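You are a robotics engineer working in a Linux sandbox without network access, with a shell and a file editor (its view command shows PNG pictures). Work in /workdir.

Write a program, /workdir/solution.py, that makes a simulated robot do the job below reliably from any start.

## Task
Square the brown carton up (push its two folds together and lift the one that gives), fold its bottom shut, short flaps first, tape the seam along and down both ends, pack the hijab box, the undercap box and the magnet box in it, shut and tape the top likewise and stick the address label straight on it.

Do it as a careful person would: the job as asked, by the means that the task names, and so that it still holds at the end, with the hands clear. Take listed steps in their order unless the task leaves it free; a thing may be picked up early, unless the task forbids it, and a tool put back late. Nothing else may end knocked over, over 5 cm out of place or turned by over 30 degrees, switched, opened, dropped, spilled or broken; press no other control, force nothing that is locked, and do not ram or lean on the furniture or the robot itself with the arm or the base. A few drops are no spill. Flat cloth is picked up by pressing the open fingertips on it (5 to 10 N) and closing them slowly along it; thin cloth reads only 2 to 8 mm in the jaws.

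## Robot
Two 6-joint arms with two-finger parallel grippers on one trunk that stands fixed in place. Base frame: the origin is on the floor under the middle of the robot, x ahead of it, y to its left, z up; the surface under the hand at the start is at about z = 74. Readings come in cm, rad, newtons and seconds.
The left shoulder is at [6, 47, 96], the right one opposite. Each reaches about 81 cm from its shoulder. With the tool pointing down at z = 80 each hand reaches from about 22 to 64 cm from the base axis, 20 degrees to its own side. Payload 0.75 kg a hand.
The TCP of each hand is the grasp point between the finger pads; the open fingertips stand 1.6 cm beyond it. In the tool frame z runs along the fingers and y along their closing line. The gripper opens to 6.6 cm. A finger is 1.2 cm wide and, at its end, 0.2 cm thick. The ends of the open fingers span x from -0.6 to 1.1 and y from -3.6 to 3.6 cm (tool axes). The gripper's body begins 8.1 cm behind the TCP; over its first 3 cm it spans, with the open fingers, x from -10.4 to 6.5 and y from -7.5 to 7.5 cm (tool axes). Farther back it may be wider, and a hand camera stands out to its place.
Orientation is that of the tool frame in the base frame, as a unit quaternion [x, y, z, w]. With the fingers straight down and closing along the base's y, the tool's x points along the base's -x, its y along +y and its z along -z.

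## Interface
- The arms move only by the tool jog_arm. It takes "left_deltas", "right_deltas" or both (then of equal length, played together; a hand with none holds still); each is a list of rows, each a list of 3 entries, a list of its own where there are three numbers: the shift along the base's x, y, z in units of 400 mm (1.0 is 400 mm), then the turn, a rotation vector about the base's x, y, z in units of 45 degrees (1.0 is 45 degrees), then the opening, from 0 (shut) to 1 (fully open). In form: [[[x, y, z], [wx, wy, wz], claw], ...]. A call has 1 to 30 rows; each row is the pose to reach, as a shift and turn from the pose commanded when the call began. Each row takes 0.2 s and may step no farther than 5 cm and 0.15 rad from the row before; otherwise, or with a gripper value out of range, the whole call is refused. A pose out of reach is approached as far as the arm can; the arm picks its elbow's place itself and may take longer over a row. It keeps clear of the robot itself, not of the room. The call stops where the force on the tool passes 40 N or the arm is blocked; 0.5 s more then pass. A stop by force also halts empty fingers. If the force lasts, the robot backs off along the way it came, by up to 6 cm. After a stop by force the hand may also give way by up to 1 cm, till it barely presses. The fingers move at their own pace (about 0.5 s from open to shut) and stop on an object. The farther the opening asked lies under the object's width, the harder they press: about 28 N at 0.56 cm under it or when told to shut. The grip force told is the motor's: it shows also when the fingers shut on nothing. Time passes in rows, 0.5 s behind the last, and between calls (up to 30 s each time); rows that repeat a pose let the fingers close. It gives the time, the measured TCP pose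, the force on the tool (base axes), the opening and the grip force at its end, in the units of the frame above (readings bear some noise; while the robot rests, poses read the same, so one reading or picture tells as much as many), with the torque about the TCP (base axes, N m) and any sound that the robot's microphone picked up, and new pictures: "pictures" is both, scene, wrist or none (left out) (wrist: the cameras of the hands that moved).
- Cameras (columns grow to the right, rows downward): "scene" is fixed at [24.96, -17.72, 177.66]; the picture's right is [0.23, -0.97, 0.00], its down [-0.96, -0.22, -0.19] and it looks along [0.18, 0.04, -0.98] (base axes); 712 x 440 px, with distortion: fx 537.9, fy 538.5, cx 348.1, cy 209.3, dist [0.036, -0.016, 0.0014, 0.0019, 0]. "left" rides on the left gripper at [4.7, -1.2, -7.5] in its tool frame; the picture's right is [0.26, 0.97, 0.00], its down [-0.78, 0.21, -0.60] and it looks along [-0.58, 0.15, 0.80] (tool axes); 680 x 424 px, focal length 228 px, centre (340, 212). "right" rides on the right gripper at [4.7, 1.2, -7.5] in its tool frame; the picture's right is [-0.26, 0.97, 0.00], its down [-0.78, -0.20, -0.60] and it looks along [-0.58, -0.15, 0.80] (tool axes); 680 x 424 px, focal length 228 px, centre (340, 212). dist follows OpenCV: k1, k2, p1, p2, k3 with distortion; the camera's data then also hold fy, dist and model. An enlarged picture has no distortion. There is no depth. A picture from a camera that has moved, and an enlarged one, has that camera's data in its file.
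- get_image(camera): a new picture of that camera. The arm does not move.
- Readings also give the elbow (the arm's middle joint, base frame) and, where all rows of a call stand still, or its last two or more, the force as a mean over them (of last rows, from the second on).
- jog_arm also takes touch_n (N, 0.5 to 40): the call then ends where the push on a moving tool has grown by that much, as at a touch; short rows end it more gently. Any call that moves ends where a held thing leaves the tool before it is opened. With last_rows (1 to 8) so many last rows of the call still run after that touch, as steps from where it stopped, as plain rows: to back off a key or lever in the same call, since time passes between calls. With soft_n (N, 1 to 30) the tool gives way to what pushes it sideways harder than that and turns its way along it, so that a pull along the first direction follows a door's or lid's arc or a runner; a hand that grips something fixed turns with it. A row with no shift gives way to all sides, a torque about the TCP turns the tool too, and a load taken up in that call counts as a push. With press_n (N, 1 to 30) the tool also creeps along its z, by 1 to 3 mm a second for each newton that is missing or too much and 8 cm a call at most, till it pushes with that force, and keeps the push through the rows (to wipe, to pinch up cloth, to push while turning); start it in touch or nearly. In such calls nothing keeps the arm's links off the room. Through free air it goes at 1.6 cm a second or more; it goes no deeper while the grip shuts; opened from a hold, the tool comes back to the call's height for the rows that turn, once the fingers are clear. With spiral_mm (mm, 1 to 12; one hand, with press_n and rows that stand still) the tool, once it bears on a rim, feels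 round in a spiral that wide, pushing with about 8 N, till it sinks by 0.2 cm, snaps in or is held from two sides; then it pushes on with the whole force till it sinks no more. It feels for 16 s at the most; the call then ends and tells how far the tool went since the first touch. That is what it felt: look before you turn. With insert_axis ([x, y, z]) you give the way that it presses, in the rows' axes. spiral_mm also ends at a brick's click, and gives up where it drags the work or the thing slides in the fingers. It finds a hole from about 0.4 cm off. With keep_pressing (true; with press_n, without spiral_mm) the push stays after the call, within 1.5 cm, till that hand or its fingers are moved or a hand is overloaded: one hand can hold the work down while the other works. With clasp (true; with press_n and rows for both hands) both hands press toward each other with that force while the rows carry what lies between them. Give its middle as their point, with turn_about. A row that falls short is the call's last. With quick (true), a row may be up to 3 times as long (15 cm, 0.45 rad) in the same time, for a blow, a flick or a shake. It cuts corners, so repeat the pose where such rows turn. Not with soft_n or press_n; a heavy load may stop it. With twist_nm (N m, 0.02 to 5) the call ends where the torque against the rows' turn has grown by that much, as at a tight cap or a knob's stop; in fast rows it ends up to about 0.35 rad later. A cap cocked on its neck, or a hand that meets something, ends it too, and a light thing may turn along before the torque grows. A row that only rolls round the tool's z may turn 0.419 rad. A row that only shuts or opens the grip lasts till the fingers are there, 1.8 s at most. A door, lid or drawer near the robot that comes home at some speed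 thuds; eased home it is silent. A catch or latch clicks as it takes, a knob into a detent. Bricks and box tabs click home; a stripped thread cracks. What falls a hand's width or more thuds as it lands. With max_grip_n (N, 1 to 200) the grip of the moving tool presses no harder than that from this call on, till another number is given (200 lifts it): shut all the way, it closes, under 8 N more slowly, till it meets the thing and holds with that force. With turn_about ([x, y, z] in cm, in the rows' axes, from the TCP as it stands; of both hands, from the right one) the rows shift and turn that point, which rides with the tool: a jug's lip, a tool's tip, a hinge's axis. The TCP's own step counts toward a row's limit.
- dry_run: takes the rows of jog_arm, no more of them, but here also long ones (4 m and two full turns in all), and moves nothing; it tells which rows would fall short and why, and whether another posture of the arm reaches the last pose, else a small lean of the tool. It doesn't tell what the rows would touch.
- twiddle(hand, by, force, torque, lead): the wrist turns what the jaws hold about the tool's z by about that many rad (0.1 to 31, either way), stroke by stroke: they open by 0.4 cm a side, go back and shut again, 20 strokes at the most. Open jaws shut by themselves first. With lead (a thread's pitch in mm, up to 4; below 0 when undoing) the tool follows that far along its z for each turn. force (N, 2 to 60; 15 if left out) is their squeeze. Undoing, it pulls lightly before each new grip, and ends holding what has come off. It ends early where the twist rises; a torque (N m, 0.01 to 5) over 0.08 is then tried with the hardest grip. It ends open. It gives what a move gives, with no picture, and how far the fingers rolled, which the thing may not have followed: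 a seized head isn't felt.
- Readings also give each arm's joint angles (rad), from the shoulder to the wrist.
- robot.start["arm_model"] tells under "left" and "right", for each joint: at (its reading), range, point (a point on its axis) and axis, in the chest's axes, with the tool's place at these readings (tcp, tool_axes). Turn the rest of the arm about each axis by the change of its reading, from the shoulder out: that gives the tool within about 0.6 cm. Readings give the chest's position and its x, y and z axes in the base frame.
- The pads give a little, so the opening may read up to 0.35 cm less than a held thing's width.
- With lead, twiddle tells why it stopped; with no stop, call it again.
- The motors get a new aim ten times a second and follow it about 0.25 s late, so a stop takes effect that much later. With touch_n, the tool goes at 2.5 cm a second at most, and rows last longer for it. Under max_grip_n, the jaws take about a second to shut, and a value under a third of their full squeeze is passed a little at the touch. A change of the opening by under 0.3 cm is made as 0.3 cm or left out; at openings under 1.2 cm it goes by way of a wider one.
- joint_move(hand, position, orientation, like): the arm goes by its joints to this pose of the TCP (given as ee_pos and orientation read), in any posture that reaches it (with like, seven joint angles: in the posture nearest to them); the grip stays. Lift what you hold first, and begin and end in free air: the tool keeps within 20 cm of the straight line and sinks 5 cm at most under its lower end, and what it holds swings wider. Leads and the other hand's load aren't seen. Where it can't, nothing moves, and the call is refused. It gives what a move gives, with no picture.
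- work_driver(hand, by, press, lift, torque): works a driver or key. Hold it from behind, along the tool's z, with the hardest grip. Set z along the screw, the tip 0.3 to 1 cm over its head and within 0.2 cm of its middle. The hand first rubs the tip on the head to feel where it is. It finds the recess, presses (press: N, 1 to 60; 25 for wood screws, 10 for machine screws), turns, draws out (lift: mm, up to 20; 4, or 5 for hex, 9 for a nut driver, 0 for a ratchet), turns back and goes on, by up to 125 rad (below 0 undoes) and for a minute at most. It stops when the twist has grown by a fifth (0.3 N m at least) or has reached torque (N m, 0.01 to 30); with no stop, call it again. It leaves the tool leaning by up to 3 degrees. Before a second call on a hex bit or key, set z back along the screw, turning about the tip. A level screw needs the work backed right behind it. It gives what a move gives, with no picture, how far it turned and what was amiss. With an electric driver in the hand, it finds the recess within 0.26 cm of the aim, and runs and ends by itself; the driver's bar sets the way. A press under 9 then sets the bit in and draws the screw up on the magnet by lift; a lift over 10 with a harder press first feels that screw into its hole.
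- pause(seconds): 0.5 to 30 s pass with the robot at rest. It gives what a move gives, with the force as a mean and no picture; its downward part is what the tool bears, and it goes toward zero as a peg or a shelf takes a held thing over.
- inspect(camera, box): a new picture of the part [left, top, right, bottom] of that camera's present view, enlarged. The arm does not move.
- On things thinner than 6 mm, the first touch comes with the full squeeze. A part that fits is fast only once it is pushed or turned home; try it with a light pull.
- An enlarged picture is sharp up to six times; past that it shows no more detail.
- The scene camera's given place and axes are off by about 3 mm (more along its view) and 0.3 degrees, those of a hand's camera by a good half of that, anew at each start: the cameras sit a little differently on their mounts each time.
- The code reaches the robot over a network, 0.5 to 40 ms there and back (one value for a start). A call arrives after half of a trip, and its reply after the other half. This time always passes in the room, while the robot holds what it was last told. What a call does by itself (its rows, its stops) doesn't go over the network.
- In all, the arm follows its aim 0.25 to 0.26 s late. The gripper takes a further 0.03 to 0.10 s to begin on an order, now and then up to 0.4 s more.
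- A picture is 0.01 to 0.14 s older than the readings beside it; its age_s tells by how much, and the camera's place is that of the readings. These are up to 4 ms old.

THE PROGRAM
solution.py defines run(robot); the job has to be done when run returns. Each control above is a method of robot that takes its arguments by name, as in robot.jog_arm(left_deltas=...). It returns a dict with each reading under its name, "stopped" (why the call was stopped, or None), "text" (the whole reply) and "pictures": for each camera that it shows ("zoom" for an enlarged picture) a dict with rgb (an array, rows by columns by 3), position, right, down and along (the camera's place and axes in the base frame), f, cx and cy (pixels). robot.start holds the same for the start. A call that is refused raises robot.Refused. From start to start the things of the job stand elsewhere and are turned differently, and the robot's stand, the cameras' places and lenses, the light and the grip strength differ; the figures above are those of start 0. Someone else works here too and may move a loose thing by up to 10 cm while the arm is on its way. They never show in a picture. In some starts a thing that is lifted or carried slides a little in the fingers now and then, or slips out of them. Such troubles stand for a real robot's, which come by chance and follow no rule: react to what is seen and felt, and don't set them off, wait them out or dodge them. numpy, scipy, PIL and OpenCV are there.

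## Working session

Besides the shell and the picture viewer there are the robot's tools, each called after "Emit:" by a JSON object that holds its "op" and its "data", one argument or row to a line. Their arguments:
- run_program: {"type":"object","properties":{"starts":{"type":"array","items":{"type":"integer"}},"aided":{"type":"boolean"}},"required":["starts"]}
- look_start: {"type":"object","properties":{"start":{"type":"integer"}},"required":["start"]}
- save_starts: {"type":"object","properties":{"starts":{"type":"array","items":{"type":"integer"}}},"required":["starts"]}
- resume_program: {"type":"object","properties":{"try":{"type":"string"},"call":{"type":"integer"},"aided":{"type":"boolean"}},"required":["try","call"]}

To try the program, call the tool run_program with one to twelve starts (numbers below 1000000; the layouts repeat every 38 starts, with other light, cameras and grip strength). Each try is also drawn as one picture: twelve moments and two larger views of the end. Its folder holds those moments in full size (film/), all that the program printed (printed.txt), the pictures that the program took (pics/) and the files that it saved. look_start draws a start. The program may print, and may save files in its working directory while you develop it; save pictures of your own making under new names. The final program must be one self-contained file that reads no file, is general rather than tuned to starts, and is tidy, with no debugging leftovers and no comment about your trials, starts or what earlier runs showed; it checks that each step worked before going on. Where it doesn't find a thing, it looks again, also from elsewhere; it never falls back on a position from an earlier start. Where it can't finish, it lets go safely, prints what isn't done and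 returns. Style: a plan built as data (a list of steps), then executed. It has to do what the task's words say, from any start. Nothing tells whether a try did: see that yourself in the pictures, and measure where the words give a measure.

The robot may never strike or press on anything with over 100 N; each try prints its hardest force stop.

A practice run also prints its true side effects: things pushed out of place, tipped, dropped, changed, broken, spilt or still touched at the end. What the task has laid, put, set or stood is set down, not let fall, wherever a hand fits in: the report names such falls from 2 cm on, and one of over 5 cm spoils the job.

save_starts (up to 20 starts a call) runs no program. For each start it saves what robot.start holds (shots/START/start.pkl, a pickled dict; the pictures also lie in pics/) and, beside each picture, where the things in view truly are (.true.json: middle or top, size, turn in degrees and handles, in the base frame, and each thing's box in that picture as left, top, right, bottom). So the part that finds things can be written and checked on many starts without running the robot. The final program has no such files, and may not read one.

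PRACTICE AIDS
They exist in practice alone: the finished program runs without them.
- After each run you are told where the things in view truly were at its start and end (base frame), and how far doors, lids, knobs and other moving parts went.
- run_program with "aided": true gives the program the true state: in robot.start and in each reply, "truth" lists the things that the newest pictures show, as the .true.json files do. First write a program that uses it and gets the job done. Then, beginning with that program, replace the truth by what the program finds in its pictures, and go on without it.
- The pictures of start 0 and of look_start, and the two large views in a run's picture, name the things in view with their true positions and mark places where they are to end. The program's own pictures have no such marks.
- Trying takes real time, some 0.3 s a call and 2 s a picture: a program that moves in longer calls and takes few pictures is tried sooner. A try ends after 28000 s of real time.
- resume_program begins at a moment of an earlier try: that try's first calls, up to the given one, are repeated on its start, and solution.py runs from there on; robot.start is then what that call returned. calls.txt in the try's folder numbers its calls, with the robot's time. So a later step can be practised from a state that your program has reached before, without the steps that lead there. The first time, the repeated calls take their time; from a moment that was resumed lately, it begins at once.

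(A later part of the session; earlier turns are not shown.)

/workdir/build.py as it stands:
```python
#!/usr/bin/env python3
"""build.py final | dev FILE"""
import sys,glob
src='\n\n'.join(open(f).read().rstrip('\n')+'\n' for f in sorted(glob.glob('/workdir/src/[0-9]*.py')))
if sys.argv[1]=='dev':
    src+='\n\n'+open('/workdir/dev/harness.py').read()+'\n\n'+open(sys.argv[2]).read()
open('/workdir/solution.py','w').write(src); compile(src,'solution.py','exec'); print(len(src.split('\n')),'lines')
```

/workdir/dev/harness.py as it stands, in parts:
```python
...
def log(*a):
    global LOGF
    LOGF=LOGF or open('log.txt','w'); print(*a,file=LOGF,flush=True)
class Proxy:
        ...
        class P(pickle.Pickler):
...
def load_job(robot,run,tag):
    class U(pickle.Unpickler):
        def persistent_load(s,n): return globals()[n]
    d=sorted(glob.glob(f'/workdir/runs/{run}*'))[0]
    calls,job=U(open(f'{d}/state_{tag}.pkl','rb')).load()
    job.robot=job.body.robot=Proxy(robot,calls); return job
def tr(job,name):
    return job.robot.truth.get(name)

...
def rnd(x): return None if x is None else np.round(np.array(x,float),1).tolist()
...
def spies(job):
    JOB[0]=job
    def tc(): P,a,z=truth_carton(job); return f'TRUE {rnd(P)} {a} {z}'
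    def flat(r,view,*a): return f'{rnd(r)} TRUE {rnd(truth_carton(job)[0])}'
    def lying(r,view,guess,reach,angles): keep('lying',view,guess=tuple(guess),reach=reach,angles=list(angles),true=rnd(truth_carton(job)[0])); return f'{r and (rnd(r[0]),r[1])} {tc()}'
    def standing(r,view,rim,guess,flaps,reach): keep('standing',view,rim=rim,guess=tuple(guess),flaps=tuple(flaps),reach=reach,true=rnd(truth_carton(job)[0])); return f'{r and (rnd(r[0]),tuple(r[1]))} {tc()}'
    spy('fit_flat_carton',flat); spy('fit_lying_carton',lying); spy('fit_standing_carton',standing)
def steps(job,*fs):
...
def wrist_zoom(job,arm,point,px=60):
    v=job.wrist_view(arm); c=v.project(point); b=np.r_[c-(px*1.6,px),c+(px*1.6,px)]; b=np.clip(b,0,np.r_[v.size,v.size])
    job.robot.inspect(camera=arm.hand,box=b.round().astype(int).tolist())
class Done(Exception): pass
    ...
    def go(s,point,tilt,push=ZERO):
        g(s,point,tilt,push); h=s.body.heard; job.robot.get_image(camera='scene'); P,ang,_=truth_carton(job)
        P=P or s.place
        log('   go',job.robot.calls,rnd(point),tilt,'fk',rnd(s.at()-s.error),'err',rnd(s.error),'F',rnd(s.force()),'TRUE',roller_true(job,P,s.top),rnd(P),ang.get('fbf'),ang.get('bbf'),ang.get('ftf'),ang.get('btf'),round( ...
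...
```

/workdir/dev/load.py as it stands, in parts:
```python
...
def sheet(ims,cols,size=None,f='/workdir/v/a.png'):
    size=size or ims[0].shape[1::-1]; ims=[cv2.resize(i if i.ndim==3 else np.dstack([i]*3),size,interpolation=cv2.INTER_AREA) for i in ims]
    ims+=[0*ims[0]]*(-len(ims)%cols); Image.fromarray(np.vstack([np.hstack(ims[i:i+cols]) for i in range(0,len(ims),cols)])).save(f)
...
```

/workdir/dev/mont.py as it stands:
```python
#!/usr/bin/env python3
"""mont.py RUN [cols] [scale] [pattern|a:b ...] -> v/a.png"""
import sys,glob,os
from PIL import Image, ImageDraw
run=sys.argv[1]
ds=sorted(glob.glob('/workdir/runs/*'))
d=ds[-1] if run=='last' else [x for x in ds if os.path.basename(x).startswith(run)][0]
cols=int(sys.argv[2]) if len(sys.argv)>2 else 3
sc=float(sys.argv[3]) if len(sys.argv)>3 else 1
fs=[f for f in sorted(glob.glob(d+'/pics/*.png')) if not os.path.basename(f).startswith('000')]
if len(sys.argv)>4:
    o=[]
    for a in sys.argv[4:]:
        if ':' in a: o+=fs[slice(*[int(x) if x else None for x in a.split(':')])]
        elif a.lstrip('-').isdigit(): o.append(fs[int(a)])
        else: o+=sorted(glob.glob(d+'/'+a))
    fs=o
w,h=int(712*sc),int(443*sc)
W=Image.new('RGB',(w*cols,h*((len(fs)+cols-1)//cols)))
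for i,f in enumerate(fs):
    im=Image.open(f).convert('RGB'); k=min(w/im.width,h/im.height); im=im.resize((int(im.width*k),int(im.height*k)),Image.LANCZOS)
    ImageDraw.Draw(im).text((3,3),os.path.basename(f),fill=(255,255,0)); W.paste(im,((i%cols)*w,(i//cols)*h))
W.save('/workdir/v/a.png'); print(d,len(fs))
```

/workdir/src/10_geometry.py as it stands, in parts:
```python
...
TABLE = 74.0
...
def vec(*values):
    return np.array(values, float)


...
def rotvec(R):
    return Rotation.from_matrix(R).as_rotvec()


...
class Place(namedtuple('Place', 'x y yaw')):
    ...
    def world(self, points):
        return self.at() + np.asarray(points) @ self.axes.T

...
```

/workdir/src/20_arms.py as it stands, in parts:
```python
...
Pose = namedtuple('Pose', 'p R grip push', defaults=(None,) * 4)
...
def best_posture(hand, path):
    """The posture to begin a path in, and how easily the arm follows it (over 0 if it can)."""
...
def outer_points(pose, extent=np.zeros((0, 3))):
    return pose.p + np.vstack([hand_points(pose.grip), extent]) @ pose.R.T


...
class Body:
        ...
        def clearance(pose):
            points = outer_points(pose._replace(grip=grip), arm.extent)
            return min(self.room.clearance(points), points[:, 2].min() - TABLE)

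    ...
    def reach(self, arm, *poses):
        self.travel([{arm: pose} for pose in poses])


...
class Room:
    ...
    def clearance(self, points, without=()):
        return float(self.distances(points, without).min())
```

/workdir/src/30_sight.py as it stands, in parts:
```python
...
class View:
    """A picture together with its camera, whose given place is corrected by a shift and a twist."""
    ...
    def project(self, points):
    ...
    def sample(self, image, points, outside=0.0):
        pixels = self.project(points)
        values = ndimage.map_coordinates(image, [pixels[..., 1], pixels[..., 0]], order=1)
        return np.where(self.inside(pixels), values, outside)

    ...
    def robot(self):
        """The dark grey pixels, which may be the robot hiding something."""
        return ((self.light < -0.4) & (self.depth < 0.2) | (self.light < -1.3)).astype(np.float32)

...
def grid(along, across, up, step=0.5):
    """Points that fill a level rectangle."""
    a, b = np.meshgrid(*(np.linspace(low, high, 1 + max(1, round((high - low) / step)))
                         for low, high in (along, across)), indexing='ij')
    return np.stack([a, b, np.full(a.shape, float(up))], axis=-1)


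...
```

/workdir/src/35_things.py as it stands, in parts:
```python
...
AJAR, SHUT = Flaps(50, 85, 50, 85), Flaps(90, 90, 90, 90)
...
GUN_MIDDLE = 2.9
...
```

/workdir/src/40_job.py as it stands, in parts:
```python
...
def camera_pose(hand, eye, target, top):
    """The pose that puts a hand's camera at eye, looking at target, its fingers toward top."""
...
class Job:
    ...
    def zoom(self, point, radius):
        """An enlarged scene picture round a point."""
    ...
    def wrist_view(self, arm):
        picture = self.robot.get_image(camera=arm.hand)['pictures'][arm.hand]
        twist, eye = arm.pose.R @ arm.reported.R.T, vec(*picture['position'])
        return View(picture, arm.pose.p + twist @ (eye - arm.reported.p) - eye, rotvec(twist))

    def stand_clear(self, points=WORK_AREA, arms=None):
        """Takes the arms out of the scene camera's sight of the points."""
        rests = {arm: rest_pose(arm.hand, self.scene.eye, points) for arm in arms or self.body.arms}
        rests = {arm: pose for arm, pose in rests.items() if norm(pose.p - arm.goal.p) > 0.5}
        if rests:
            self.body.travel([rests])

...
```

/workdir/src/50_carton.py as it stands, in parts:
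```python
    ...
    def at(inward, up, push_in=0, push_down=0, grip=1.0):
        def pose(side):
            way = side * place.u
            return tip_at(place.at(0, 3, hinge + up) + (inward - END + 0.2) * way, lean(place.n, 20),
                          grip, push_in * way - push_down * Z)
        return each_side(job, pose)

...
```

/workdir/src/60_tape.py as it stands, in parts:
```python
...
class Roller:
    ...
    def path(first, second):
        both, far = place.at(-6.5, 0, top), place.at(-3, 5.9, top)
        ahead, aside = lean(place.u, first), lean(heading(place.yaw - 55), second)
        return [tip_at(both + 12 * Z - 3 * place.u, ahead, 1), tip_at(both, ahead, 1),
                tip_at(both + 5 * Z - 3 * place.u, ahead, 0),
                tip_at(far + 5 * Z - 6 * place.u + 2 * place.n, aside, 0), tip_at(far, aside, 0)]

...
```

```bash
cd /workdir; cat dev/x_tape.py | cut -c1-250; for r in 048 049 050 056; do echo "== $r"; grep -n "fk\|snap" runs/${r}_start22/printed.txt | cut -c1-200 | tail -22; done; grep -l snap runs/*/printed.txt
```

```text
from x_work import *
class Gun:
    def __init__(s,b,H,c,u,zt,off):
        s.b,s.H,s.c,s.u,s.zt,s.off=b,H,c,u,zt,off.copy(); s.n=np.cross(Z,u); s.M=np.array([u,s.n,Z]); s.zero=np.zeros(3)
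    def W(s,x,z,be,fu=0,fz=0): return (s.c+(s.zt-74)*Z+(V(x,0,z)-s.off)@s.M,use_frame(s.u,be),fu*s.u+fz*Z)
    def at(s): return s.M@(roller_now(s.b,s.H)-s.c-(s.zt-74)*Z)+s.off
    def F(s): return s.M@feel(s.b,'right','defl')-s.zero
    def give(s,d):
        b=s.b; J=jac('right',b.q['right']); r=b.goal['right'][1]@b.point['right']; A=J[:3]+np.cross(J[3:].T,r).T; d=d@s.M
        return d@(A/STIFF)@A.T@d
    def mv(s,*ws,tag='',**kw):
        ok=carry(s.b,s.H,[s.W(*w) for w in ws],speed=1.2,turn=.06,**kw)
        print(tag,tuple(round(float(x),1) for x in ws[-1]),'at',s.at().round(1),'F',s.F().round(1),extra(s.b.last)); return ok
    def press(s,x,z,be,fu,fz,tol=1.2,tries=3,tag=''):
        """go there and trim the push"""
        f=V(fu,0,fz); d=unit(f)
        for k in range(tries):
            s.mv((x,z,be,fu,fz),tag=tag); e=np.linalg.norm(f)+s.F()@d
            s.off-=np.clip(.8*e*s.give(d),-1.2,1.2)*d
            s.b.trim['right'][:3]-=.5*s.at()[1]*s.n
            if abs(e)<tol: break
    def true(s,tag=''): gstate(s.b,s.H,s.zt,tag)
    def zoom(s): r=look(s.b); zoom_scene(s.b.r,r['pictures']['scene'],s.c+(s.zt-74)*Z,12)

def feel(b,h,none=None):
    q=b.qm(h); J=jac(h,q); R=b.pose(h)[1]; W,at=b.cargo[h]
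    tau=STIFF*(q-ik(h,*b.cmd[h],q)[0]+SAG+DRAG*b.drag[h])+J.T@np.r_[W*Z,np.cross(R@at,W*Z)]
    A=(J[:3]+np.cross(J[3:].T,R@b.point[h]).T).T/SIG[:,None]; tau=tau/SIG
    if none is not None: A=np.vstack([A,none/1.5]); tau=np.r_[tau,0]
    return np.linalg.lstsq(A,tau,rcond=None)[0]
class Gun(Gun):
    def F(s): return s.M@feel(s.b,'right',s.n)-s.zero
    def to(s,p,be,f,tag=''):
        s.p=p; s.be=be; return s.mv((p[0],p[2],be,f[0],f[2]),tag=tag)
    def lay(s,p,be,nrm,F=6,tries=3,tag='',tol=1.3):
        for k in range(tries):
            s.to(p,be,-F*nrm,tag); e=F-s.F()@nrm
            s.off+=np.clip(.8*e*s.give(nrm),-1.5,1.5)*nrm
            s.b.trim['right'][:3]-=.5*s.at()[1]*s.n
            if abs(e)<tol: break
    def corner(s,t,nrm,F=6):
        ref=s.at()@nrm; p=s.p
        for k in range(12):
            p=p+.6*t; s.to(p,s.be,-F*nrm,'corner')
            if ref-s.at()@nrm>1.0 and s.F()@nrm<2.8: break
        return s.at()*V(1,0,1)
def run_tape(g,bn=-25,bf=63):
    b=g.b; U=X; W_=Z
    g.mv((16,-5,bn)); b.settle('right',n=2); g.mv((13.5,-5,bn))
    for z in(-5,-3.5,-2): g.lay(V(12.5,0,z),bn,U,tag='near')
    p=g.corner(Z,U); g.true()
    g.off-=p-V(10,0,1.2); g.lay(V(9.8,0,1.2),bn,Z,tag='land'); g.true()
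    for x,be in((8,-15),(5.5,0),(3,10)): g.lay(V(x,0,1.2),be,Z,tries=2,tag='top')
    hold2(b,g.c,g.u,g.zt)
    for x,be in((0,25),(-3,40),(-6,55),(-8.5,bf)): g.lay(V(x,0,1.2),be,Z,tries=2,tag='top')
    g.true(); p=g.corner(-U,Z); g.true()
    g.off-=p-V(-12.5,0,-1.3); g.lay(V(-12.5,0,-1.5),bf,-U,tag='far'); g.true()
    for z in(-3.3,-5): g.lay(V(-12.5,0,z),bf,-U,tag='far')
    g.true()
    for be in(52,44,36,28):
        g.lay(V(-12.5,0,-5),be,-U,tries=1,tag='cut')
        if 'snap' in b.last['text']: break
    g.true(); g.mv((-12.5,-5,be),(-15,-5,be),(-15,4,35))
def put_gun(b,G,yaw,H):
    Rg=gframe(yaw); p=G+Rg@H[0]; R=Rg@H[1]
    b.trim['right'][:]=0
    transit(b,{'right':ik('right',p+20*Z-6*X,R)[0]}); b.go('right',p+4*Z,R,free=True); b.settle('right'); print(gun(look(b)))
    b.point['right']=b.cargo['right'][1]
    for k in range(8):
        b.go('right',p+(3-.7*k)*Z,speed=.7); F=feel(b,'right'); print(k,F.round(1),b.err('right').round(1))
        if F[2]>3: break
    print(gun(look(b))); b.cargo['right']=(0,O); b.point['right']=O
    b.go('right',*b.pose('right'),.8,hold=2); b.by('right',-8*R[:,2]); b.by('right',12*Z); print(gun(look(b)))
== 048
34: fk [19.9  0.  -2.6] true [20.4  0.  -3.2] beta 8 -1 F [-1.  2.  1.] c [40.6 -5. ] -67 [50, 53] 
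== 049
3:near fk [13.9  0.6 -5.2] true [14.5  0.8 -5.7] beta 9 -1 F [-9. -7. -2.] c [40.4 -5.1] -67 [90, 87, 1] 
4:press fk [12.3  0.7 -5. ] true [13.   1.3 -5.6] beta 12 0 F [-6. -9. -4.] c [40.4 -5.1] -67 [90, 87, 1] 
5:up fk [12.4  0.9 -1.4] true [12.9  1.6 -1.9] beta 13 0 F [  2.   0. -12.] c [40.4 -5.1] -67 [90, 87, 1] 
6:corner fk [9.5 1.  1.8] true [9.8 1.8 1.4] beta 8 0 F [-1. -3.  0.] c [40.4 -5.1] -67 [90, 88, 1] 
7:top fk [1.3 0.5 1.5] true [1.7 1.4 1.2] beta 13 1 F [ -2. -10.   2.] c [40.4 -5.1] -67 [90, 90, 1] heard: rip, rip
9:top2 fk [-9.1  0.7  1.2] true [-8.3  1.8  1.2] beta 41 1 F [ -2. -18.   2.] c [40.6 -5. ] -64 [90, 90, 2] heard: rip, rip, rip
10:edge fk [-12.6   1.4  -0.7] true [-12.2   2.6  -0.7] beta 49 2 F [ -2. -23.  -5.] c [40.6 -5. ] -64 [90, 90, 2] heard: rip
11:down fk [-12.6   1.1  -7.5] true [-12.3   2.6  -7.9] beta 48 2 F [-1. -2. -9.] c [40.7 -5. ] -64 [90, 90, 2] 
13:cut35 fk [-13.    0.7  -9.2] true [-12.6   2.   -9.6] beta 46 0 F [ -2. -21.  -3.] c [40.8 -5.1] -64 [90, 90, 2] heard: snap
15:cut25 fk [-13.9   0.9 -11.6] true [-13.4   1.8 -12. ] beta 44 -5 F [ -3. -26.  -2.] c [41.3 -5.7] -60 [90, 90, 0] 
17:cut15 fk [-14.8   0.  -14.9] true [-14.3   1.  -15.3] beta 42 -6 F [ -1. -17.  -3.] c [41.7 -6.6] -61 [90, 90, 0] 
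== 050
3:near fk [14.7 -0.8 -7.7] true [15.7 -0.8 -8.4] beta -9 -3 F [1. 1. 3.] c [40.4 -5.1] -67 [90, 87, 1] 
4:press fk [11.8 -0.9 -7.9] true [13.  -0.5 -8.7] beta -6 -2 F [-10.  -7.  -2.] c [40.4 -5.1] -67 [90, 87, 1] 
5:up-10 fk [11.9 -0.8 -4.9] true [12.8 -0.3 -5.6] beta -7 -2 F [  3.   0. -16.] c [40.4 -5.1] -67 [90, 87, 1] 
6:up-45 fk [11.5 -2.  -2.1] true [12.8 -1.3 -2.8] beta -41 -5 F [  2.  -1. -15.] c [40.4 -5.1] -67 [90, 87, 1, 1] 
7:corner fk [12.3 -0.2  0. ] true [13.  -0.2 -0.6] beta -6 -3 F [ 2. -0. -9.] c [40.4 -5. ] -67 [90, 87, 1, 1] 
8:top fk [10.   0.8  1.2] true [12.2  1.2  0.6] beta 12 0 F [ -3. -14.  -4.] c [40.4 -5. ] -67 [90, 87, 1, 1] heard: rip
9:-15 fk [7.7 1.5 1.7] true [12.3  1.   0.4] beta 7 -1 F [ -0. -15.   4.] c [40.6 -5. ] -67 [87, 90, 2, 0] 
11:-30 fk [11.4 -0.8 -0.6] true [12.8 -1.3 -2.1] beta -21 -3 F [ -6. -15.  -2.] c [36.5  4.4] -64 [54, 53, 1, 0] heard: rip
12:-42 fk [ 8.8 -0.8 -1.5] true [12.7 -1.8 -5.2] beta -21 -4 F [ -4. -18.  -1.] c [36.5  4.4] -64 [54, 53, 1, 0] heard: rip
13:-55 fk [11.9  1.1 -0.2] true [13.   3.2 -3.4] beta -43 -13 F [-0.  1.  3.] c [33.7 11.5] -83 [53, 0, 53, 0] 
14:-55 fk [11.8  0.6 -0.3] true [12.9  2.8 -3.7] beta -41 -15 F [-8. -8. -1.] c [33.2 14.1] -84 [53, 0, 53, 0] 
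15:lift fk [11.4  2.5 10.7] true [11.7  5.1 10. ] beta 20 11 F [ -4. -19. -11.] c [33.7 14.5] -81 [51, 53, 0] heard: snap
== 056
13: fk [20.2 -1.  -4.2] true [22.  -0.7 -4.4] beta -34 -1 F [-13.   1.  -2.] c [40.2 -9.7] -51 [51, 53] 
runs/049_start22/printed.txt
runs/050_start22/printed.txt
runs/054_start22/printed.txt
runs/057_start22/printed.txt
runs/059_start22/printed.txt
runs/060_start22/printed.txt
```

```bash
cd /workdir; cut -c1-170 runs/060_start22/printed.txt | head -70; ls runs/091*/pics | head -100 | tr '\n' ' '; ls runs/04[6-8]*/pics | tr '\n' ' '
```

```text
   posture left [ 1.1  0.1  1.7 -0.2  0.6  0.3] m0.83 w0.31 s16
t=246 l p=[35.2 -2.5 93.6] e=[-0.3 -0.2 -0.6] eR=[-0.  0.  0.] F=[-1.  1. 23.] op=6.59 
 (16.0, -5.0, -25.0) at [15.6  0.3 -5.1] F [-0.4  3.5 -0.7] 
 (13.5, -5.0, -25.0) at [13.9  0.2 -4.9] F [-0.1  1.5  0.2] 
near (12.5, -5.0, -25.0, -6.0, -0.0) at [12.1  0.1 -4.5] F [4.8 0.9 0.7] heard: rip
near (12.5, -3.5, -25.0, -6.0, -0.0) at [12.3  0.1 -3.4] F [5.1 1.5 0.1] heard: rip
near (12.5, -2.0, -25.0, -6.0, -0.0) at [12.5  0.1 -1.7] F [5.3 0.6 0.5] 
corner (12.5, -1.4, -25.0, -6.0, -0.0) at [12.5  0.1 -1.1] F [5.3 1.3 0.2] heard: rip
corner (12.5, -0.8, -25.0, -6.0, -0.0) at [12.5  0.2 -0.6] F [ 5.2  3.4 -0.8] 
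corner (12.5, -0.2, -25.0, -6.0, -0.0) at [12.4  0.2  0. ] F [ 5.1  3.8 -1. ] 
corner (12.5, 0.4, -25.0, -6.0, -0.0) at [11.9  0.2  1.4] F [4.9 0.5 1.5] 
corner (12.5, 1.0, -25.0, -6.0, -0.0) at [11.9  0.2  1.5] F [4.5 2.  0. ] 
corner (12.5, 1.6, -25.0, -6.0, -0.0) at [9.2 0.2 3.3] F [ 0.7 -0.9  1.8] 
 fk [ 6.  -0.7  3.8] true [8.8 0.2 2.3] beta -24 2 F [  3.   2. -12.] c [40.2 -9.6] -52 [90, 85, 1] 
land (9.8, 1.2, -25.0, -0.0, -6.0) at [11.1 -1.  -0.3] F [-0.  -4.2  4.7] 
land (9.8, 1.2, -25.0, -0.0, -6.0) at [11.  -0.5 -0.3] F [ 0.3 -1.6  4.5] heard: rip
land (9.8, 1.2, -25.0, -0.0, -6.0) at [10.8 -0.1  0.2] F [ 0.6 -2.6  6.2] 
 fk [ 6.8 -1.1  1.7] true [ 8.2 -0.5  1.2] beta -21 1 F [ 1. -1.  9.] c [40.3 -9.6] -52 [90, 90, 1] 
top (8.0, 1.2, -15.0, -0.0, -6.0) at [9.3 0.  0.2] F [0.  2.5 2.2] heard: rip
top (8.0, 1.2, -15.0, -0.0, -6.0) at [8.7 0.4 1.4] F [-0.2 -0.5  5.4] 
top (5.5, 1.2, 0.0, -0.0, -6.0) at [6.9 0.3 1.6] F [ 0.9 -0.2  5.4] heard: rip
top (3.0, 1.2, 10.0, -0.0, -6.0) at [4.5 0.5 1.6] F [ 0.7 -0.3  6.8] heard: rip
t=273 l p=[43.8 -1.9 92.4] e=[-0.4 -0.6  0.5] eR=[-3.  3.  1.] F=[ 8. -7. 19.] op=0.0 
top (0.0, 1.2, 25.0, -0.0, -6.0) at [ 1.4 -0.3  1.4] F [ 1.4 -2.9  6.1] heard: rip
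top (-3.0, 1.2, 40.0, -0.0, -6.0) at [-1.8 -0.4  1.2] F [ 0.9 -2.3  6.3] heard: rip
top (-6.0, 1.2, 55.0, -0.0, -6.0) at [-5.  -0.3  1. ] F [ 0.9 -2.   5.8] heard: rip
top (-8.5, 1.2, 63.0, -0.0, -6.0) at [-7.4 -0.2  0.8] F [ 1.1 -1.6  5.4] heard: rip
 fk [-11.3  -1.1   1. ] true [-10.4   0.    1.1] beta 68 0 F [  2. -14.   4.] c [40.3 -9.5] -54 [90, 90, 1] heard: rip
corner (-9.1, 1.2, 63.0, -0.0, -6.0) at [-7.9  0.   0.9] F [ 1.6 -1.7  5.4] 
corner (-9.7, 1.2, 63.0, -0.0, -6.0) at [-8.8 -0.1  0.8] F [ 1.2 -2.2  5.5] 
corner (-10.3, 1.2, 63.0, -0.0, -6.0) at [-10.4  -0.6  -1.8] F [-0.8  1.6  1.4] 
 fk [-14.4  -1.4  -1.9] true [-13.7  -0.5  -2.1] beta 61 -2 F [  0. -17.  -2.] c [40.3 -9.5] -54 [90, 90, 1] 
far (-12.5, -1.5, 63.0, 6.0, 0.0) at [-11.4   1.1  -0.1] F [-5.8  0.4  0.9] heard: rip
 fk [-13.3   0.3  -0.7] true [-12.9   0.4  -1.4] beta 67 0 F [-4.  5.  1.] c [40.3 -9.5] -54 [90, 90, 1] heard: rip
far (-12.5, -3.3, 63.0, 6.0, 0.0) at [-11.3   0.7  -1.4] F [-5.9  0.6  1.3] heard: rip
far (-12.5, -5.0, 63.0, 6.0, 0.0) at [-11.2   0.3  -3.2] F [-5.8  0.6  1.1] 
 fk [-12.9  -0.5  -3.8] true [-12.9  -0.6  -5.2] beta 65 -1 F [-4.  7.  3.] c [40.3 -9.5] -54 [90, 90, 1] 
cut (-12.5, -5.0, 52.0, 6.0, 0.0) at [-10.9   0.4  -3.6] F [-5.4  0.1  1.7] 
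cut (-12.5, -5.0, 44.0, 6.0, 0.0) at [-10.3   0.5  -3.5] F [-4.7  0.4  1.8] 
cut (-12.5, -5.0, 36.0, 6.0, 0.0) at [-10.8   0.1  -3.3] F [-5.6 -1.3  4. ] heard: snap
 fk [-11.2  -0.7  -3.9] true [-13.3  -0.5  -5.8] beta 34 1 F [-5. 21. -8.] c [40.3 -9.5] -53 [90, 90, 1] heard: snap
 (-15.0, 4.0, 35.0) at [-14.   -0.3   4.9] F [-1.1  1.2  2.5] 
247_scene.json 247_scene.png 249_scene.json 249_scene.png 251_scene.json 251_scene.png 253_scene.json 253_scene.png 255_scene.json 255_scene.png 257_scene.json 257_scene.png 259_scene.json 259_scene.png 261_scene.json 261_scene.png 263_scene.json 263_scene.png 265_scene.json 265_scene.png 267_scene.json 267_scene.png 269_scene.json 269_scene.png 271_scene.json 271_scene.png 273_scene.json 273_scene.png 275_scene.json 275_scene.png 277_scene.json 277_scene.png 279_scene.json 279_scene.png 281_scene.json 281_scene.png 283_scene.json 283_scene.png 285_scene.json 285_scene.png 291_scene.json 291_scene.png 293_scene.json 293_scene.png 295_scene.json 295_scene.png 297_scene.json 297_scene.png 299_scene.json 299_scene.png 301_scene.json 301_scene.png 303_scene.json 303_scene.png 305_scene.json 305_scene.png 307_scene.json 307_scene.png 309_scene.json 309_scene.png 311_scene.json 311_scene.png 313_scene.json 313_scene.png 315_scene.json 315_scene.png 317_scene.json 317_scene.png 319_scene.json 319_scene.png 323_scene.json 323_scene.png runs/046_start22/pics: 040_scene.json 040_scene.png 042_scene.json 042_scene.png 048_scene.json 048_scene.png 050_scene.json 050_scene.png 053_scene.json 053_scene.png 055_scene.json 055_scene.png 059_scene.json 059_scene.png  runs/047_start22/pics: 040_scene.json 040_scene.png 042_scene.json 042_scene.png 051_scene.json 051_scene.png 053_scene.json 053_scene.png 056_scene.json 056_scene.png 059_scene.json 059_scene.png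 063_scene.json 063_scene.png  runs/048_start22/pics: 040_scene.json 040_scene.png 042_scene.json 042_scene.png 052_scene.json 052_scene.png 054_scene.json 054_scene.png 057_scene.json 057_scene.png 063_scene.json 063_scene.png 068_scene.json 068_scene.png 070_scene.json 070_scene.png 075_scene.json 075_scene.png 076_scene.json 076_scene.png 089_scene.json 089_scene.png 093_scene.json 093_scene.png 106_scene.json 106_scene.png 108_scene.json 108_scene.png 117_scene.json 117_scene.png 118_right.json 118_right.png 
```

```bash
cd /workdir; cat > dev/r6.py <<'EOF'
def run(robot):
    job=load_job(robot,'088','180'); job.stand_clear(job.gun.at()+grid((-18,18),(-10,10),0,3).reshape(-1,3))
    v=job.zoom(job.gun.at(5,0,3),10)
    pts=job.gun.world(grid((-18,20),(-11,9),GUN_MIDDLE+1,0.04))
    im=np.dstack([v.sample(v.rgb[...,k].astype(np.float32),pts) for k in range(3)]).astype(np.uint8).transpose(1,0,2)[::-1].copy()
    v=job.zoom(job.gun.at(10,-2,3),7)
    pts=job.gun.world(grid((0,20),(-10,8),GUN_MIDDLE+2.4,0.02))
    im=np.dstack([v.sample(v.rgb[...,k].astype(np.float32),pts) for k in range(3)]).astype(np.uint8).transpose(1,0,2)[::-1].copy()
    im=np.clip(255*(im/255)**0.6,0,255).astype(np.uint8)
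    for a in range(0,21,2): cv2.line(im,(a*50,0),(a*50,8),(0,0,255)); cv2.putText(im,str(a),(a*50,22),0,.5,(0,0,255))
    for a in range(-10,9,2): cv2.putText(im,str(a),(0,(8-a)*50),0,.5,(0,0,255))
    cv2.imwrite('gun.png',im[...,::-1])
EOF
python build.py dev dev/r6.py
```

```text
2338 lines
```

Emit:
{"op": "resume_program", "data": {
  "try": "088_start22",
  "call": 180,
  "aided": true
}}

```text
start 22: the program ran to its end; ended at 375 s after 3 calls; force stops 0; side effects: none; picture: runs/092_start22/film.png
truly, at the start (base frame, cm): brown carton middle [38.6, -7.2, 74.2], turned -85.0 degrees; hijab box middle [48.9, 30.0, 75.9], turned -92.0 degrees; brown carton inside top [34.2, -7.5, 81.8], turned -85.0 degrees; undercap box middle [47.6, 11.6, 75.7], turned 17.0 degrees; magnet box middle [34.1, 22.8, 75.3], turned -104.0 degrees; address label middle [60.0, 24.3, 81.5], turned -60.0 degrees; rung bracket middle [38.3, 40.5, 76.1], turned -90.0 degrees; brown carton left bottom flap middle [29.9, -4.4, 74.8], turned to 0.0 degrees (shut 90.0, open 0.0); brown carton front bottom flap middle [29.8, -7.9, 74.2], turned to 0.0 degrees (shut 90.0, open 0.0); rung bracket middle [44.1, 40.5, 76.1], turned -86.0 degrees; brown carton left wall middle [38.4, -3.7, 74.8], turned to 2.0 degrees (shut 90.0, open 0.0); rung bracket middle [32.5, 40.5, 76.1], turned -94.0 degrees; rung bracket middle [49.9, 40.5, 76.1], turned -94.0 degrees; brown carton back bottom flap middle [31.0, -22.8, 75.1], turned to 0.0 degrees (shut 90.0, open 0.0); brown carton back wall middle [39.9, -22.1, 75.1], turned to 178.0 degrees (shut 90.0, open 0.0); rung middle [46.5, 45.7, 75.9], turned 0.0 degrees
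truly, at the end (base frame, cm): brown carton middle [31.3, -8.3, 86.6], turned -54.0 degrees; hijab box middle [49.7, 34.2, 75.9], turned -163.0 degrees; brown carton inside top [37.5, -3.8, 91.1], turned -54.0 degrees; undercap box middle [33.8, 34.2, 75.7], turned 47.0 degrees; magnet box middle [34.1, 22.8, 75.3], turned -104.0 degrees; address label middle [60.0, 24.3, 81.5], turned -60.0 degrees; rung bracket middle [32.5, 40.5, 76.1], turned -94.0 degrees; rung bracket middle [38.3, 40.5, 76.1], turned -90.0 degrees; rung bracket middle [44.1, 40.5, 76.1], turned -86.0 degrees; rung middle [46.5, 45.7, 75.9], turned 0.0 degrees; brown carton left wall middle [31.0, 5.3, 86.6], turned to 90.0 degrees (shut 90.0, open 0.0); rung bracket middle [49.9, 40.5, 76.1], turned -94.0 degrees; rung middle [46.5, 50.5, 75.9], turned 0.0 degrees; brown carton left bottom flap middle [33.3, 2.2, 91.4], turned to 89.4 degrees (shut 90.0, open 0.0); brown carton right bottom flap middle [41.8, -9.8, 91.2], turned to 91.5 degrees (shut 90.0, open 0.0); brown carton right wall middle [44.0, -12.9, 86.6], turned to 90.0 degrees (shut 90.0, open 0.0)
truly, parts that move: brown carton left bottom flap turns from 90 (shut) to 0 (open) degrees: 0 at the start, 0 to 89.4 on the way, 89.4 at the end; brown carton front bottom flap turns from 90 (shut) to 0 (open) degrees: 0 at the start, 0 to 53.1 on the way, 53.1 at the end; brown carton left wall turns from 90 (shut) to 0 (open) degrees: 2 at the start, 2 to 90 on the way, 90 at the end; brown carton back bottom flap turns from 90 (shut) to 0 (open) degrees: 0 at the start, 0 to 0 on the way, 0 at the end; brown carton back wall turns from 90 (shut) to 0 (open) degrees: 178 at the start, 178 to 178 on the way, 178 at the end; brown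 carton right bottom flap turns from 90 (shut) to 0 (open) degrees: 91.5 at the start, 91.5 to 91.5 on the way, 91.5 at the end; brown carton right wall turns from 90 (shut) to 0 (open) degrees: 90 at the start, 90 to 90 on the way, 90 at the end
```

View /workdir/runs/092_start22/gun.png

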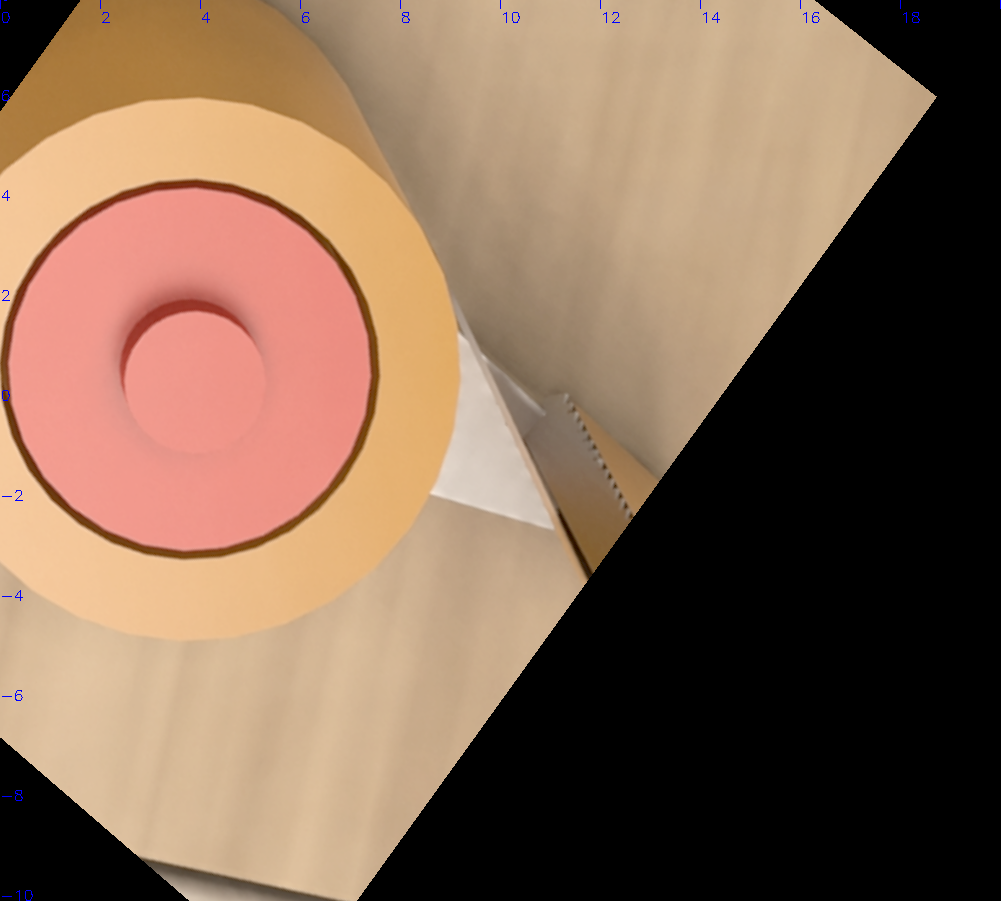

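```bash
cd /workdir; cat > dev/r6.py <<'EOF'
def run(robot):
    job=load_job(robot,'088','180'); arm=job.right; p=job.gun.at(12,-2.5,3)
    pose=camera_pose('right',p+22*Z,p+0.01*X,-job.gun.u)._replace(grip=1)
    for top in (job.gun.u,-job.gun.u,job.gun.n,-job.gun.n):
        pose=camera_pose('right',p+20*Z,p,top)._replace(grip=1); e=best_posture('right',[pose])[1]; log(e)
        if e>-0.05: break
    job.body.reach(arm,pose); job.body.go(arm,Pose())
    v=job.wrist_view(arm); c=v.project(p); b=np.r_[c-(150,94),c+(150,94)]
    pic=job.robot.inspect(camera='right',box=b.round().astype(int).tolist())['pictures']['zoom']
    twist, eye = arm.pose.R @ arm.reported.R.T, vec(*pic['position'])
    v=View(pic, arm.pose.p + twist @ (eye - arm.reported.p) - eye, rotvec(twist))
    pts=job.gun.world(grid((0,20),(-10,8),GUN_MIDDLE+2.4,0.025))
    im=np.dstack([v.sample(v.rgb[...,k].astype(np.float32),pts) for k in range(3)]).astype(np.uint8).transpose(1,0,2)[::-1].copy()
    im=np.clip(255*(im/255)**0.7,0,255).astype(np.uint8)
    for a in range(0,21,2): cv2.line(im,(a*40,0),(a*40,8),(0,0,255)); cv2.putText(im,str(a),(a*40,22),0,.5,(0,0,255))
    for a in range(-10,9,2): cv2.putText(im,str(a),(0,(8-a)*40),0,.5,(0,0,255))
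    cv2.imwrite('gun.png',im[...,::-1]); log(rnd(job.gun),tr(job,'red tape gun'))
EOF
python build.py dev dev/r6.py
```

```text
2343 lines
```

Emit:
{"op": "resume_program", "data": {
  "try": "088_start22",
  "call": 180,
  "aided": true
}}

```text
start 22: the program ran to its end; ended at 381 s after 5 calls; force stops 0; side effects: none; picture: runs/093_start22/film.png
truly, at the start (base frame, cm): brown carton middle [38.6, -7.2, 74.2], turned -85.0 degrees; hijab box middle [48.9, 30.0, 75.9], turned -92.0 degrees; brown carton inside top [34.2, -7.5, 81.8], turned -85.0 degrees; undercap box middle [47.6, 11.6, 75.7], turned 17.0 degrees; magnet box middle [34.1, 22.8, 75.3], turned -104.0 degrees; address label middle [60.0, 24.3, 81.5], turned -60.0 degrees; rung bracket middle [38.3, 40.5, 76.1], turned -90.0 degrees; brown carton left bottom flap middle [29.9, -4.4, 74.8], turned to 0.0 degrees (shut 90.0, open 0.0); brown carton front bottom flap middle [29.8, -7.9, 74.2], turned to 0.0 degrees (shut 90.0, open 0.0); rung bracket middle [44.1, 40.5, 76.1], turned -86.0 degrees; brown carton left wall middle [38.4, -3.7, 74.8], turned to 2.0 degrees (shut 90.0, open 0.0); rung bracket middle [32.5, 40.5, 76.1], turned -94.0 degrees; rung bracket middle [49.9, 40.5, 76.1], turned -94.0 degrees; brown carton back bottom flap middle [31.0, -22.8, 75.1], turned to 0.0 degrees (shut 90.0, open 0.0); brown carton back wall middle [39.9, -22.1, 75.1], turned to 178.0 degrees (shut 90.0, open 0.0); rung middle [46.5, 45.7, 75.9], turned 0.0 degrees
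truly, at the end (base frame, cm): brown carton middle [31.3, -8.3, 86.6], turned -54.0 degrees; hijab box middle [49.7, 34.2, 75.9], turned -163.0 degrees; brown carton inside top [37.5, -3.8, 91.1], turned -54.0 degrees; undercap box middle [33.8, 34.2, 75.7], turned 47.0 degrees; magnet box middle [34.1, 22.8, 75.3], turned -104.0 degrees; address label middle [60.0, 24.3, 81.5], turned -60.0 degrees; red tape gun middle [59.9, -46.1, 76.9], turned 10.0 degrees; ring cap middle [63.5, -67.5, 74.7], turned 90.0 degrees; hanger hook middle [80.8, -69.1, 74.6], turned -98.0 degrees; ring cap middle [69.5, -73.0, 74.7], turned 90.0 degrees; rung bracket middle [32.5, 40.5, 76.1], turned -94.0 degrees; rung bracket middle [38.3, 40.5, 76.1], turned -90.0 degrees; rung bracket middle [44.1, 40.5, 76.1], turned -86.0 degrees; thumb nut middle [78.5, -78.5, 74.6], turned 90.0 degrees; rung middle [46.5, 45.7, 75.9], turned 0.0 degrees; brown carton left wall middle [31.0, 5.3, 86.6], turned to 90.0 degrees (shut 90.0, open 0.0)
truly, parts that move: brown carton left bottom flap turns from 90 (shut) to 0 (open) degrees: 0 at the start, 0 to 0 on the way, 0 at the end; brown carton front bottom flap turns from 90 (shut) to 0 (open) degrees: 0 at the start, 0 to 53.1 on the way, 53.1 at the end; brown carton left wall turns from 90 (shut) to 0 (open) degrees: 2 at the start, 2 to 90 on the way, 90 at the end; brown carton back bottom flap turns from 90 (shut) to 0 (open) degrees: 0 at the start, 0 to 0 on the way, 0 at the end; brown carton back wall turns from 90 (shut) to 0 (open) degrees: 178 at the start, 178 to 178 on the way, 178 at the end; brown carton right bottom flap turns from 90 (shut) to 0 (open) degrees: 91.5 at the start, 91.5 to 91.5 on the way, 91.5 at the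 end; brown carton right wall turns from 90 (shut) to 0 (open) degrees: 90 at the start, 90 to 90 on the way, 90 at the end
```

View /workdir/runs/093_start22/gun.png

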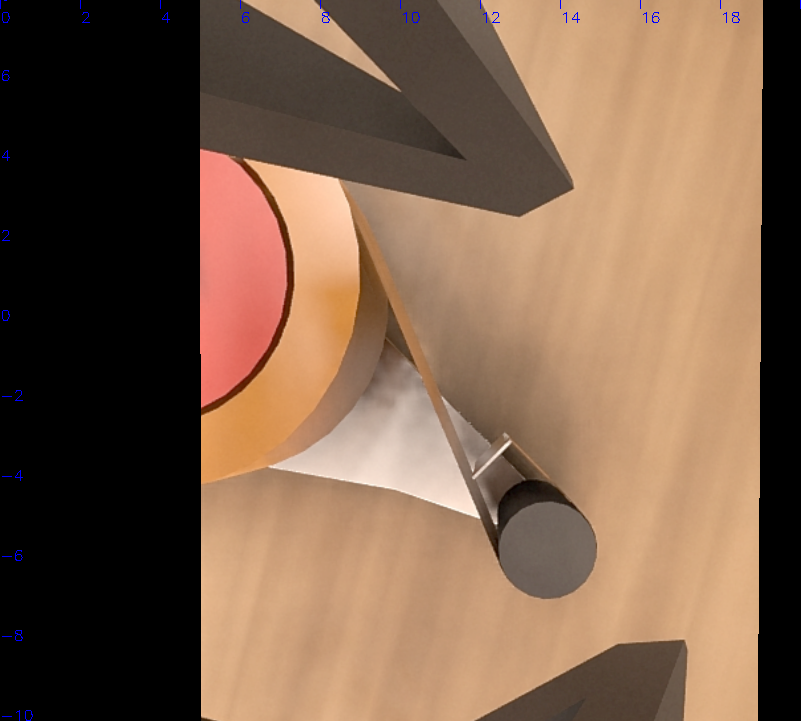

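```bash
cd /workdir; tail -3 runs/091*/calls.txt | cut -c1-150; cat >> dev/harness.py <<'EOF'
def eye_at(job,arm,eye,target,px=None):
    best=max((best_posture(arm.hand,[p])[1],i,p) for i,top in enumerate((Z,X,-X,Y,-Y,-Z+0.01*X)) for p in [camera_pose(arm.hand,eye,target,top)._replace(grip=1)] if job.room.clearance(outer_points(p))>1.5 and outer_points(p)[:,2].min()>TABLE+1.5)
    log('eye',best[:2]); job.body.reach(arm,best[2]); job.body.go(arm,Pose())
    if px: wrist_zoom(job,arm,target,px)
    else: job.wrist_view(arm)
def show_tape(job):
    top=job.rim+.2; P=job.carton
    job.stand_clear(); job.zoom(P.at(0,0,top),10)
    for arm,s in((job.left,-1),(job.right,1)):
        if not len(arm.extent): eye_at(job,arm,P.at(s*24,0,top+8),P.at(s*11.3,0,top-2),90)
    job.stand_clear()
EOF
cat > dev/r6.py <<'EOF'
def run(robot):
    job=load_job(robot,'091','fail'); spies(job); job.flaps=SHUT
    steps(job,put_gun_back,find_gun,lambda job: log(rnd(job.gun)),find_carton,show_tape)
EOF
python build.py dev dev/r6.py
```

```text
279 463.2 s jog_arm
280 466.4 s jog_arm
281 466.4 s get_image
2340 lines
```

Emit:
{"op": "resume_program", "data": {
  "try": "091_start22",
  "call": 280,
  "aided": true
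}}

```text
start 22: the program ran to its end; ended at 527 s after 35 calls; force stops 0; side effects: none; picture: runs/094_start22/film.png
truly, at the start (base frame, cm): brown carton middle [38.6, -7.2, 74.2], turned -85.0 degrees; hijab box middle [48.9, 30.0, 75.9], turned -92.0 degrees; brown carton inside top [34.2, -7.5, 81.8], turned -85.0 degrees; undercap box middle [47.6, 11.6, 75.7], turned 17.0 degrees; magnet box middle [34.1, 22.8, 75.3], turned -104.0 degrees; address label middle [60.0, 24.3, 81.5], turned -60.0 degrees; rung bracket middle [38.3, 40.5, 76.1], turned -90.0 degrees; brown carton left bottom flap middle [29.9, -4.4, 74.8], turned to 0.0 degrees (shut 90.0, open 0.0); brown carton front bottom flap middle [29.8, -7.9, 74.2], turned to 0.0 degrees (shut 90.0, open 0.0); rung bracket middle [44.1, 40.5, 76.1], turned -86.0 degrees; brown carton left wall middle [38.4, -3.7, 74.8], turned to 2.0 degrees (shut 90.0, open 0.0); rung bracket middle [32.5, 40.5, 76.1], turned -94.0 degrees; rung bracket middle [49.9, 40.5, 76.1], turned -94.0 degrees; brown carton back bottom flap middle [31.0, -22.8, 75.1], turned to 0.0 degrees (shut 90.0, open 0.0); brown carton back wall middle [39.9, -22.1, 75.1], turned to 178.0 degrees (shut 90.0, open 0.0); rung middle [46.5, 45.7, 75.9], turned 0.0 degrees
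truly, at the end (base frame, cm): brown carton middle [31.4, -8.4, 86.6], turned -54.0 degrees; hijab box middle [49.7, 34.2, 75.9], turned -163.0 degrees; brown carton inside top [37.5, -3.8, 91.1], turned -54.0 degrees; undercap box middle [33.8, 34.2, 75.7], turned 47.0 degrees; magnet box middle [34.1, 22.8, 75.3], turned -104.0 degrees; address label middle [60.0, 24.3, 81.5], turned -60.0 degrees; rung bracket middle [32.5, 40.5, 76.1], turned -94.0 degrees; rung bracket middle [38.3, 40.5, 76.1], turned -90.0 degrees; rung bracket middle [44.1, 40.5, 76.1], turned -86.0 degrees; rung middle [46.5, 45.7, 75.9], turned 0.0 degrees; brown carton left wall middle [30.9, 5.2, 86.6], turned to 89.9 degrees (shut 90.0, open 0.0); rung bracket middle [49.9, 40.5, 76.1], turned -94.0 degrees; rung middle [46.5, 50.5, 75.9], turned 0.0 degrees; brown carton right bottom flap middle [41.9, -9.8, 91.2], turned to 91.5 degrees (shut 90.0, open 0.0); brown carton left bottom flap middle [33.2, 2.1, 91.3], turned to 90.3 degrees (shut 90.0, open 0.0); brown carton right wall middle [44.2, -12.8, 86.6], turned to 89.9 degrees (shut 90.0, open 0.0)
truly, parts that move: brown carton left bottom flap turns from 90 (shut) to 0 (open) degrees: 0 at the start, 0 to 91.5 on the way, 90.3 at the end; brown carton front bottom flap turns from 90 (shut) to 0 (open) degrees: 0 at the start, 0 to 90.4 on the way, 90.3 at the end; brown carton left wall turns from 90 (shut) to 0 (open) degrees: 2 at the start, 2 to 90 on the way, 89.9 at the end; brown carton back bottom flap turns from 90 (shut) to 0 (open) degrees: 0 at the start, 0 to 90.4 on the way, 90.3 at the end; brown carton back wall turns from 90 (shut) to 0 (open) degrees: 178 at the start, 90 to 178 on the way, 90.1 at the end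; brown carton right wall turns from 90 (shut) to 0 (open) degrees: 90 at the start, 89.8 to 90 on the way, 89.9 at the end; brown carton right bottom flap turns from 90 (shut) to 0 (open) degrees: 91.5 at the start, 91.4 to 91.5 on the way, 91.5 at the end; brown carton left top flap turns from 90 (shut) to 0 (open) degrees: -0 at the start, -0 to -0 on the way, -0 at the end
```

```bash
cd /workdir; ./lg 094 200; python dev/mont.py last 2 0.8 'pics/*zoom.png'
```

```text
/workdir/runs/094_start22
>> put_gun_back call 280 t=466
>> find_gun call 295 t=491
>> <lambda> call 298 t=498
[60.5, -45.8, 16.2]
>> find_carton call 298 t=498
   fit_standing_carton ([37.6, -3.8, -52.7], (90, 90, 90, 90, 0)) TRUE [37.5, -4.0, -54.0] {'rbf': 92, 'fbf': 90, 'rw': 90, 'lw': 90} (86.6, 90) 2.1s
>> show_tape call 300 t=502
eye (np.float64(0.8110919288834152), 4)
eye (np.float64(0.6486024848670482), 2)
/workdir/runs/094_start22 4
```

View /workdir/v/a.png

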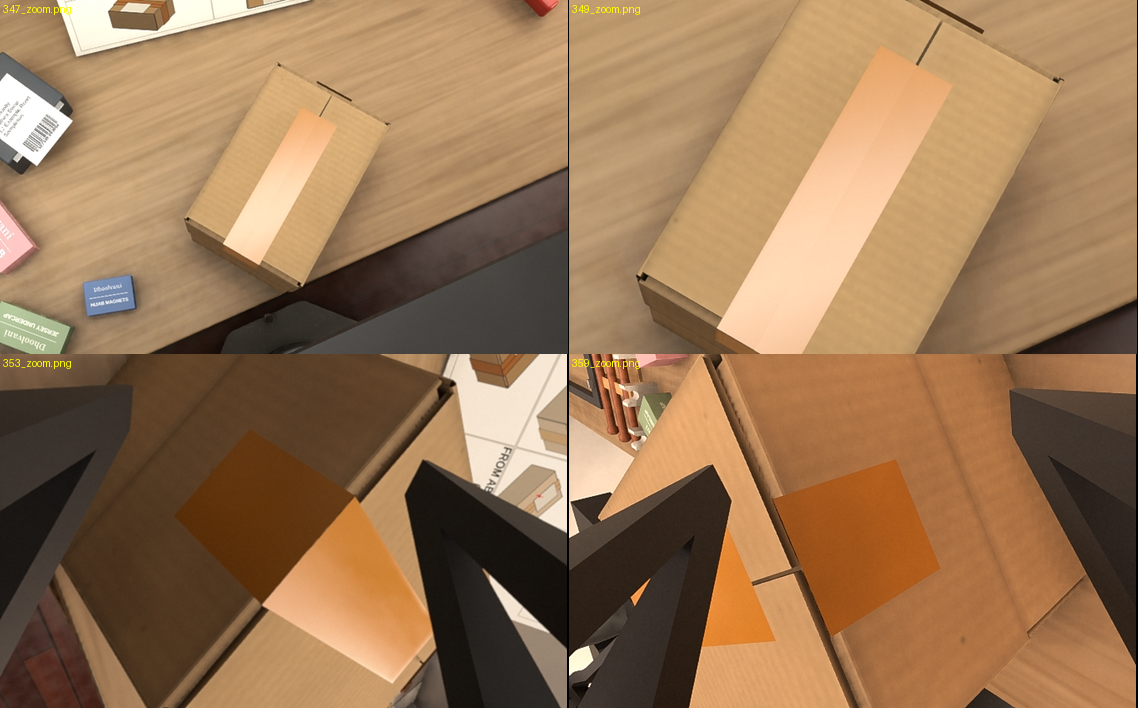

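```bash
cd /workdir; python - <<'EOF'
import sys; sys.path.insert(0,'dev')
from load import *
fs=sorted(glob.glob('runs/091*/pics/*scene.png'))
ims=[]
for i in (0,11,14,24,28,32):
    v=View(pic(fs[i])); c=v.project(vec(37.5,-4,93)).astype(int)
    ims.append(cv2.resize(v.rgb[max(0,c[1]-150):c[1]+130,c[0]-130:c[0]+190],None,fx=1.5,fy=1.5,interpolation=cv2.INTER_CUBIC))
sheet(ims,3)
EOF
```

```text
(no output)
```

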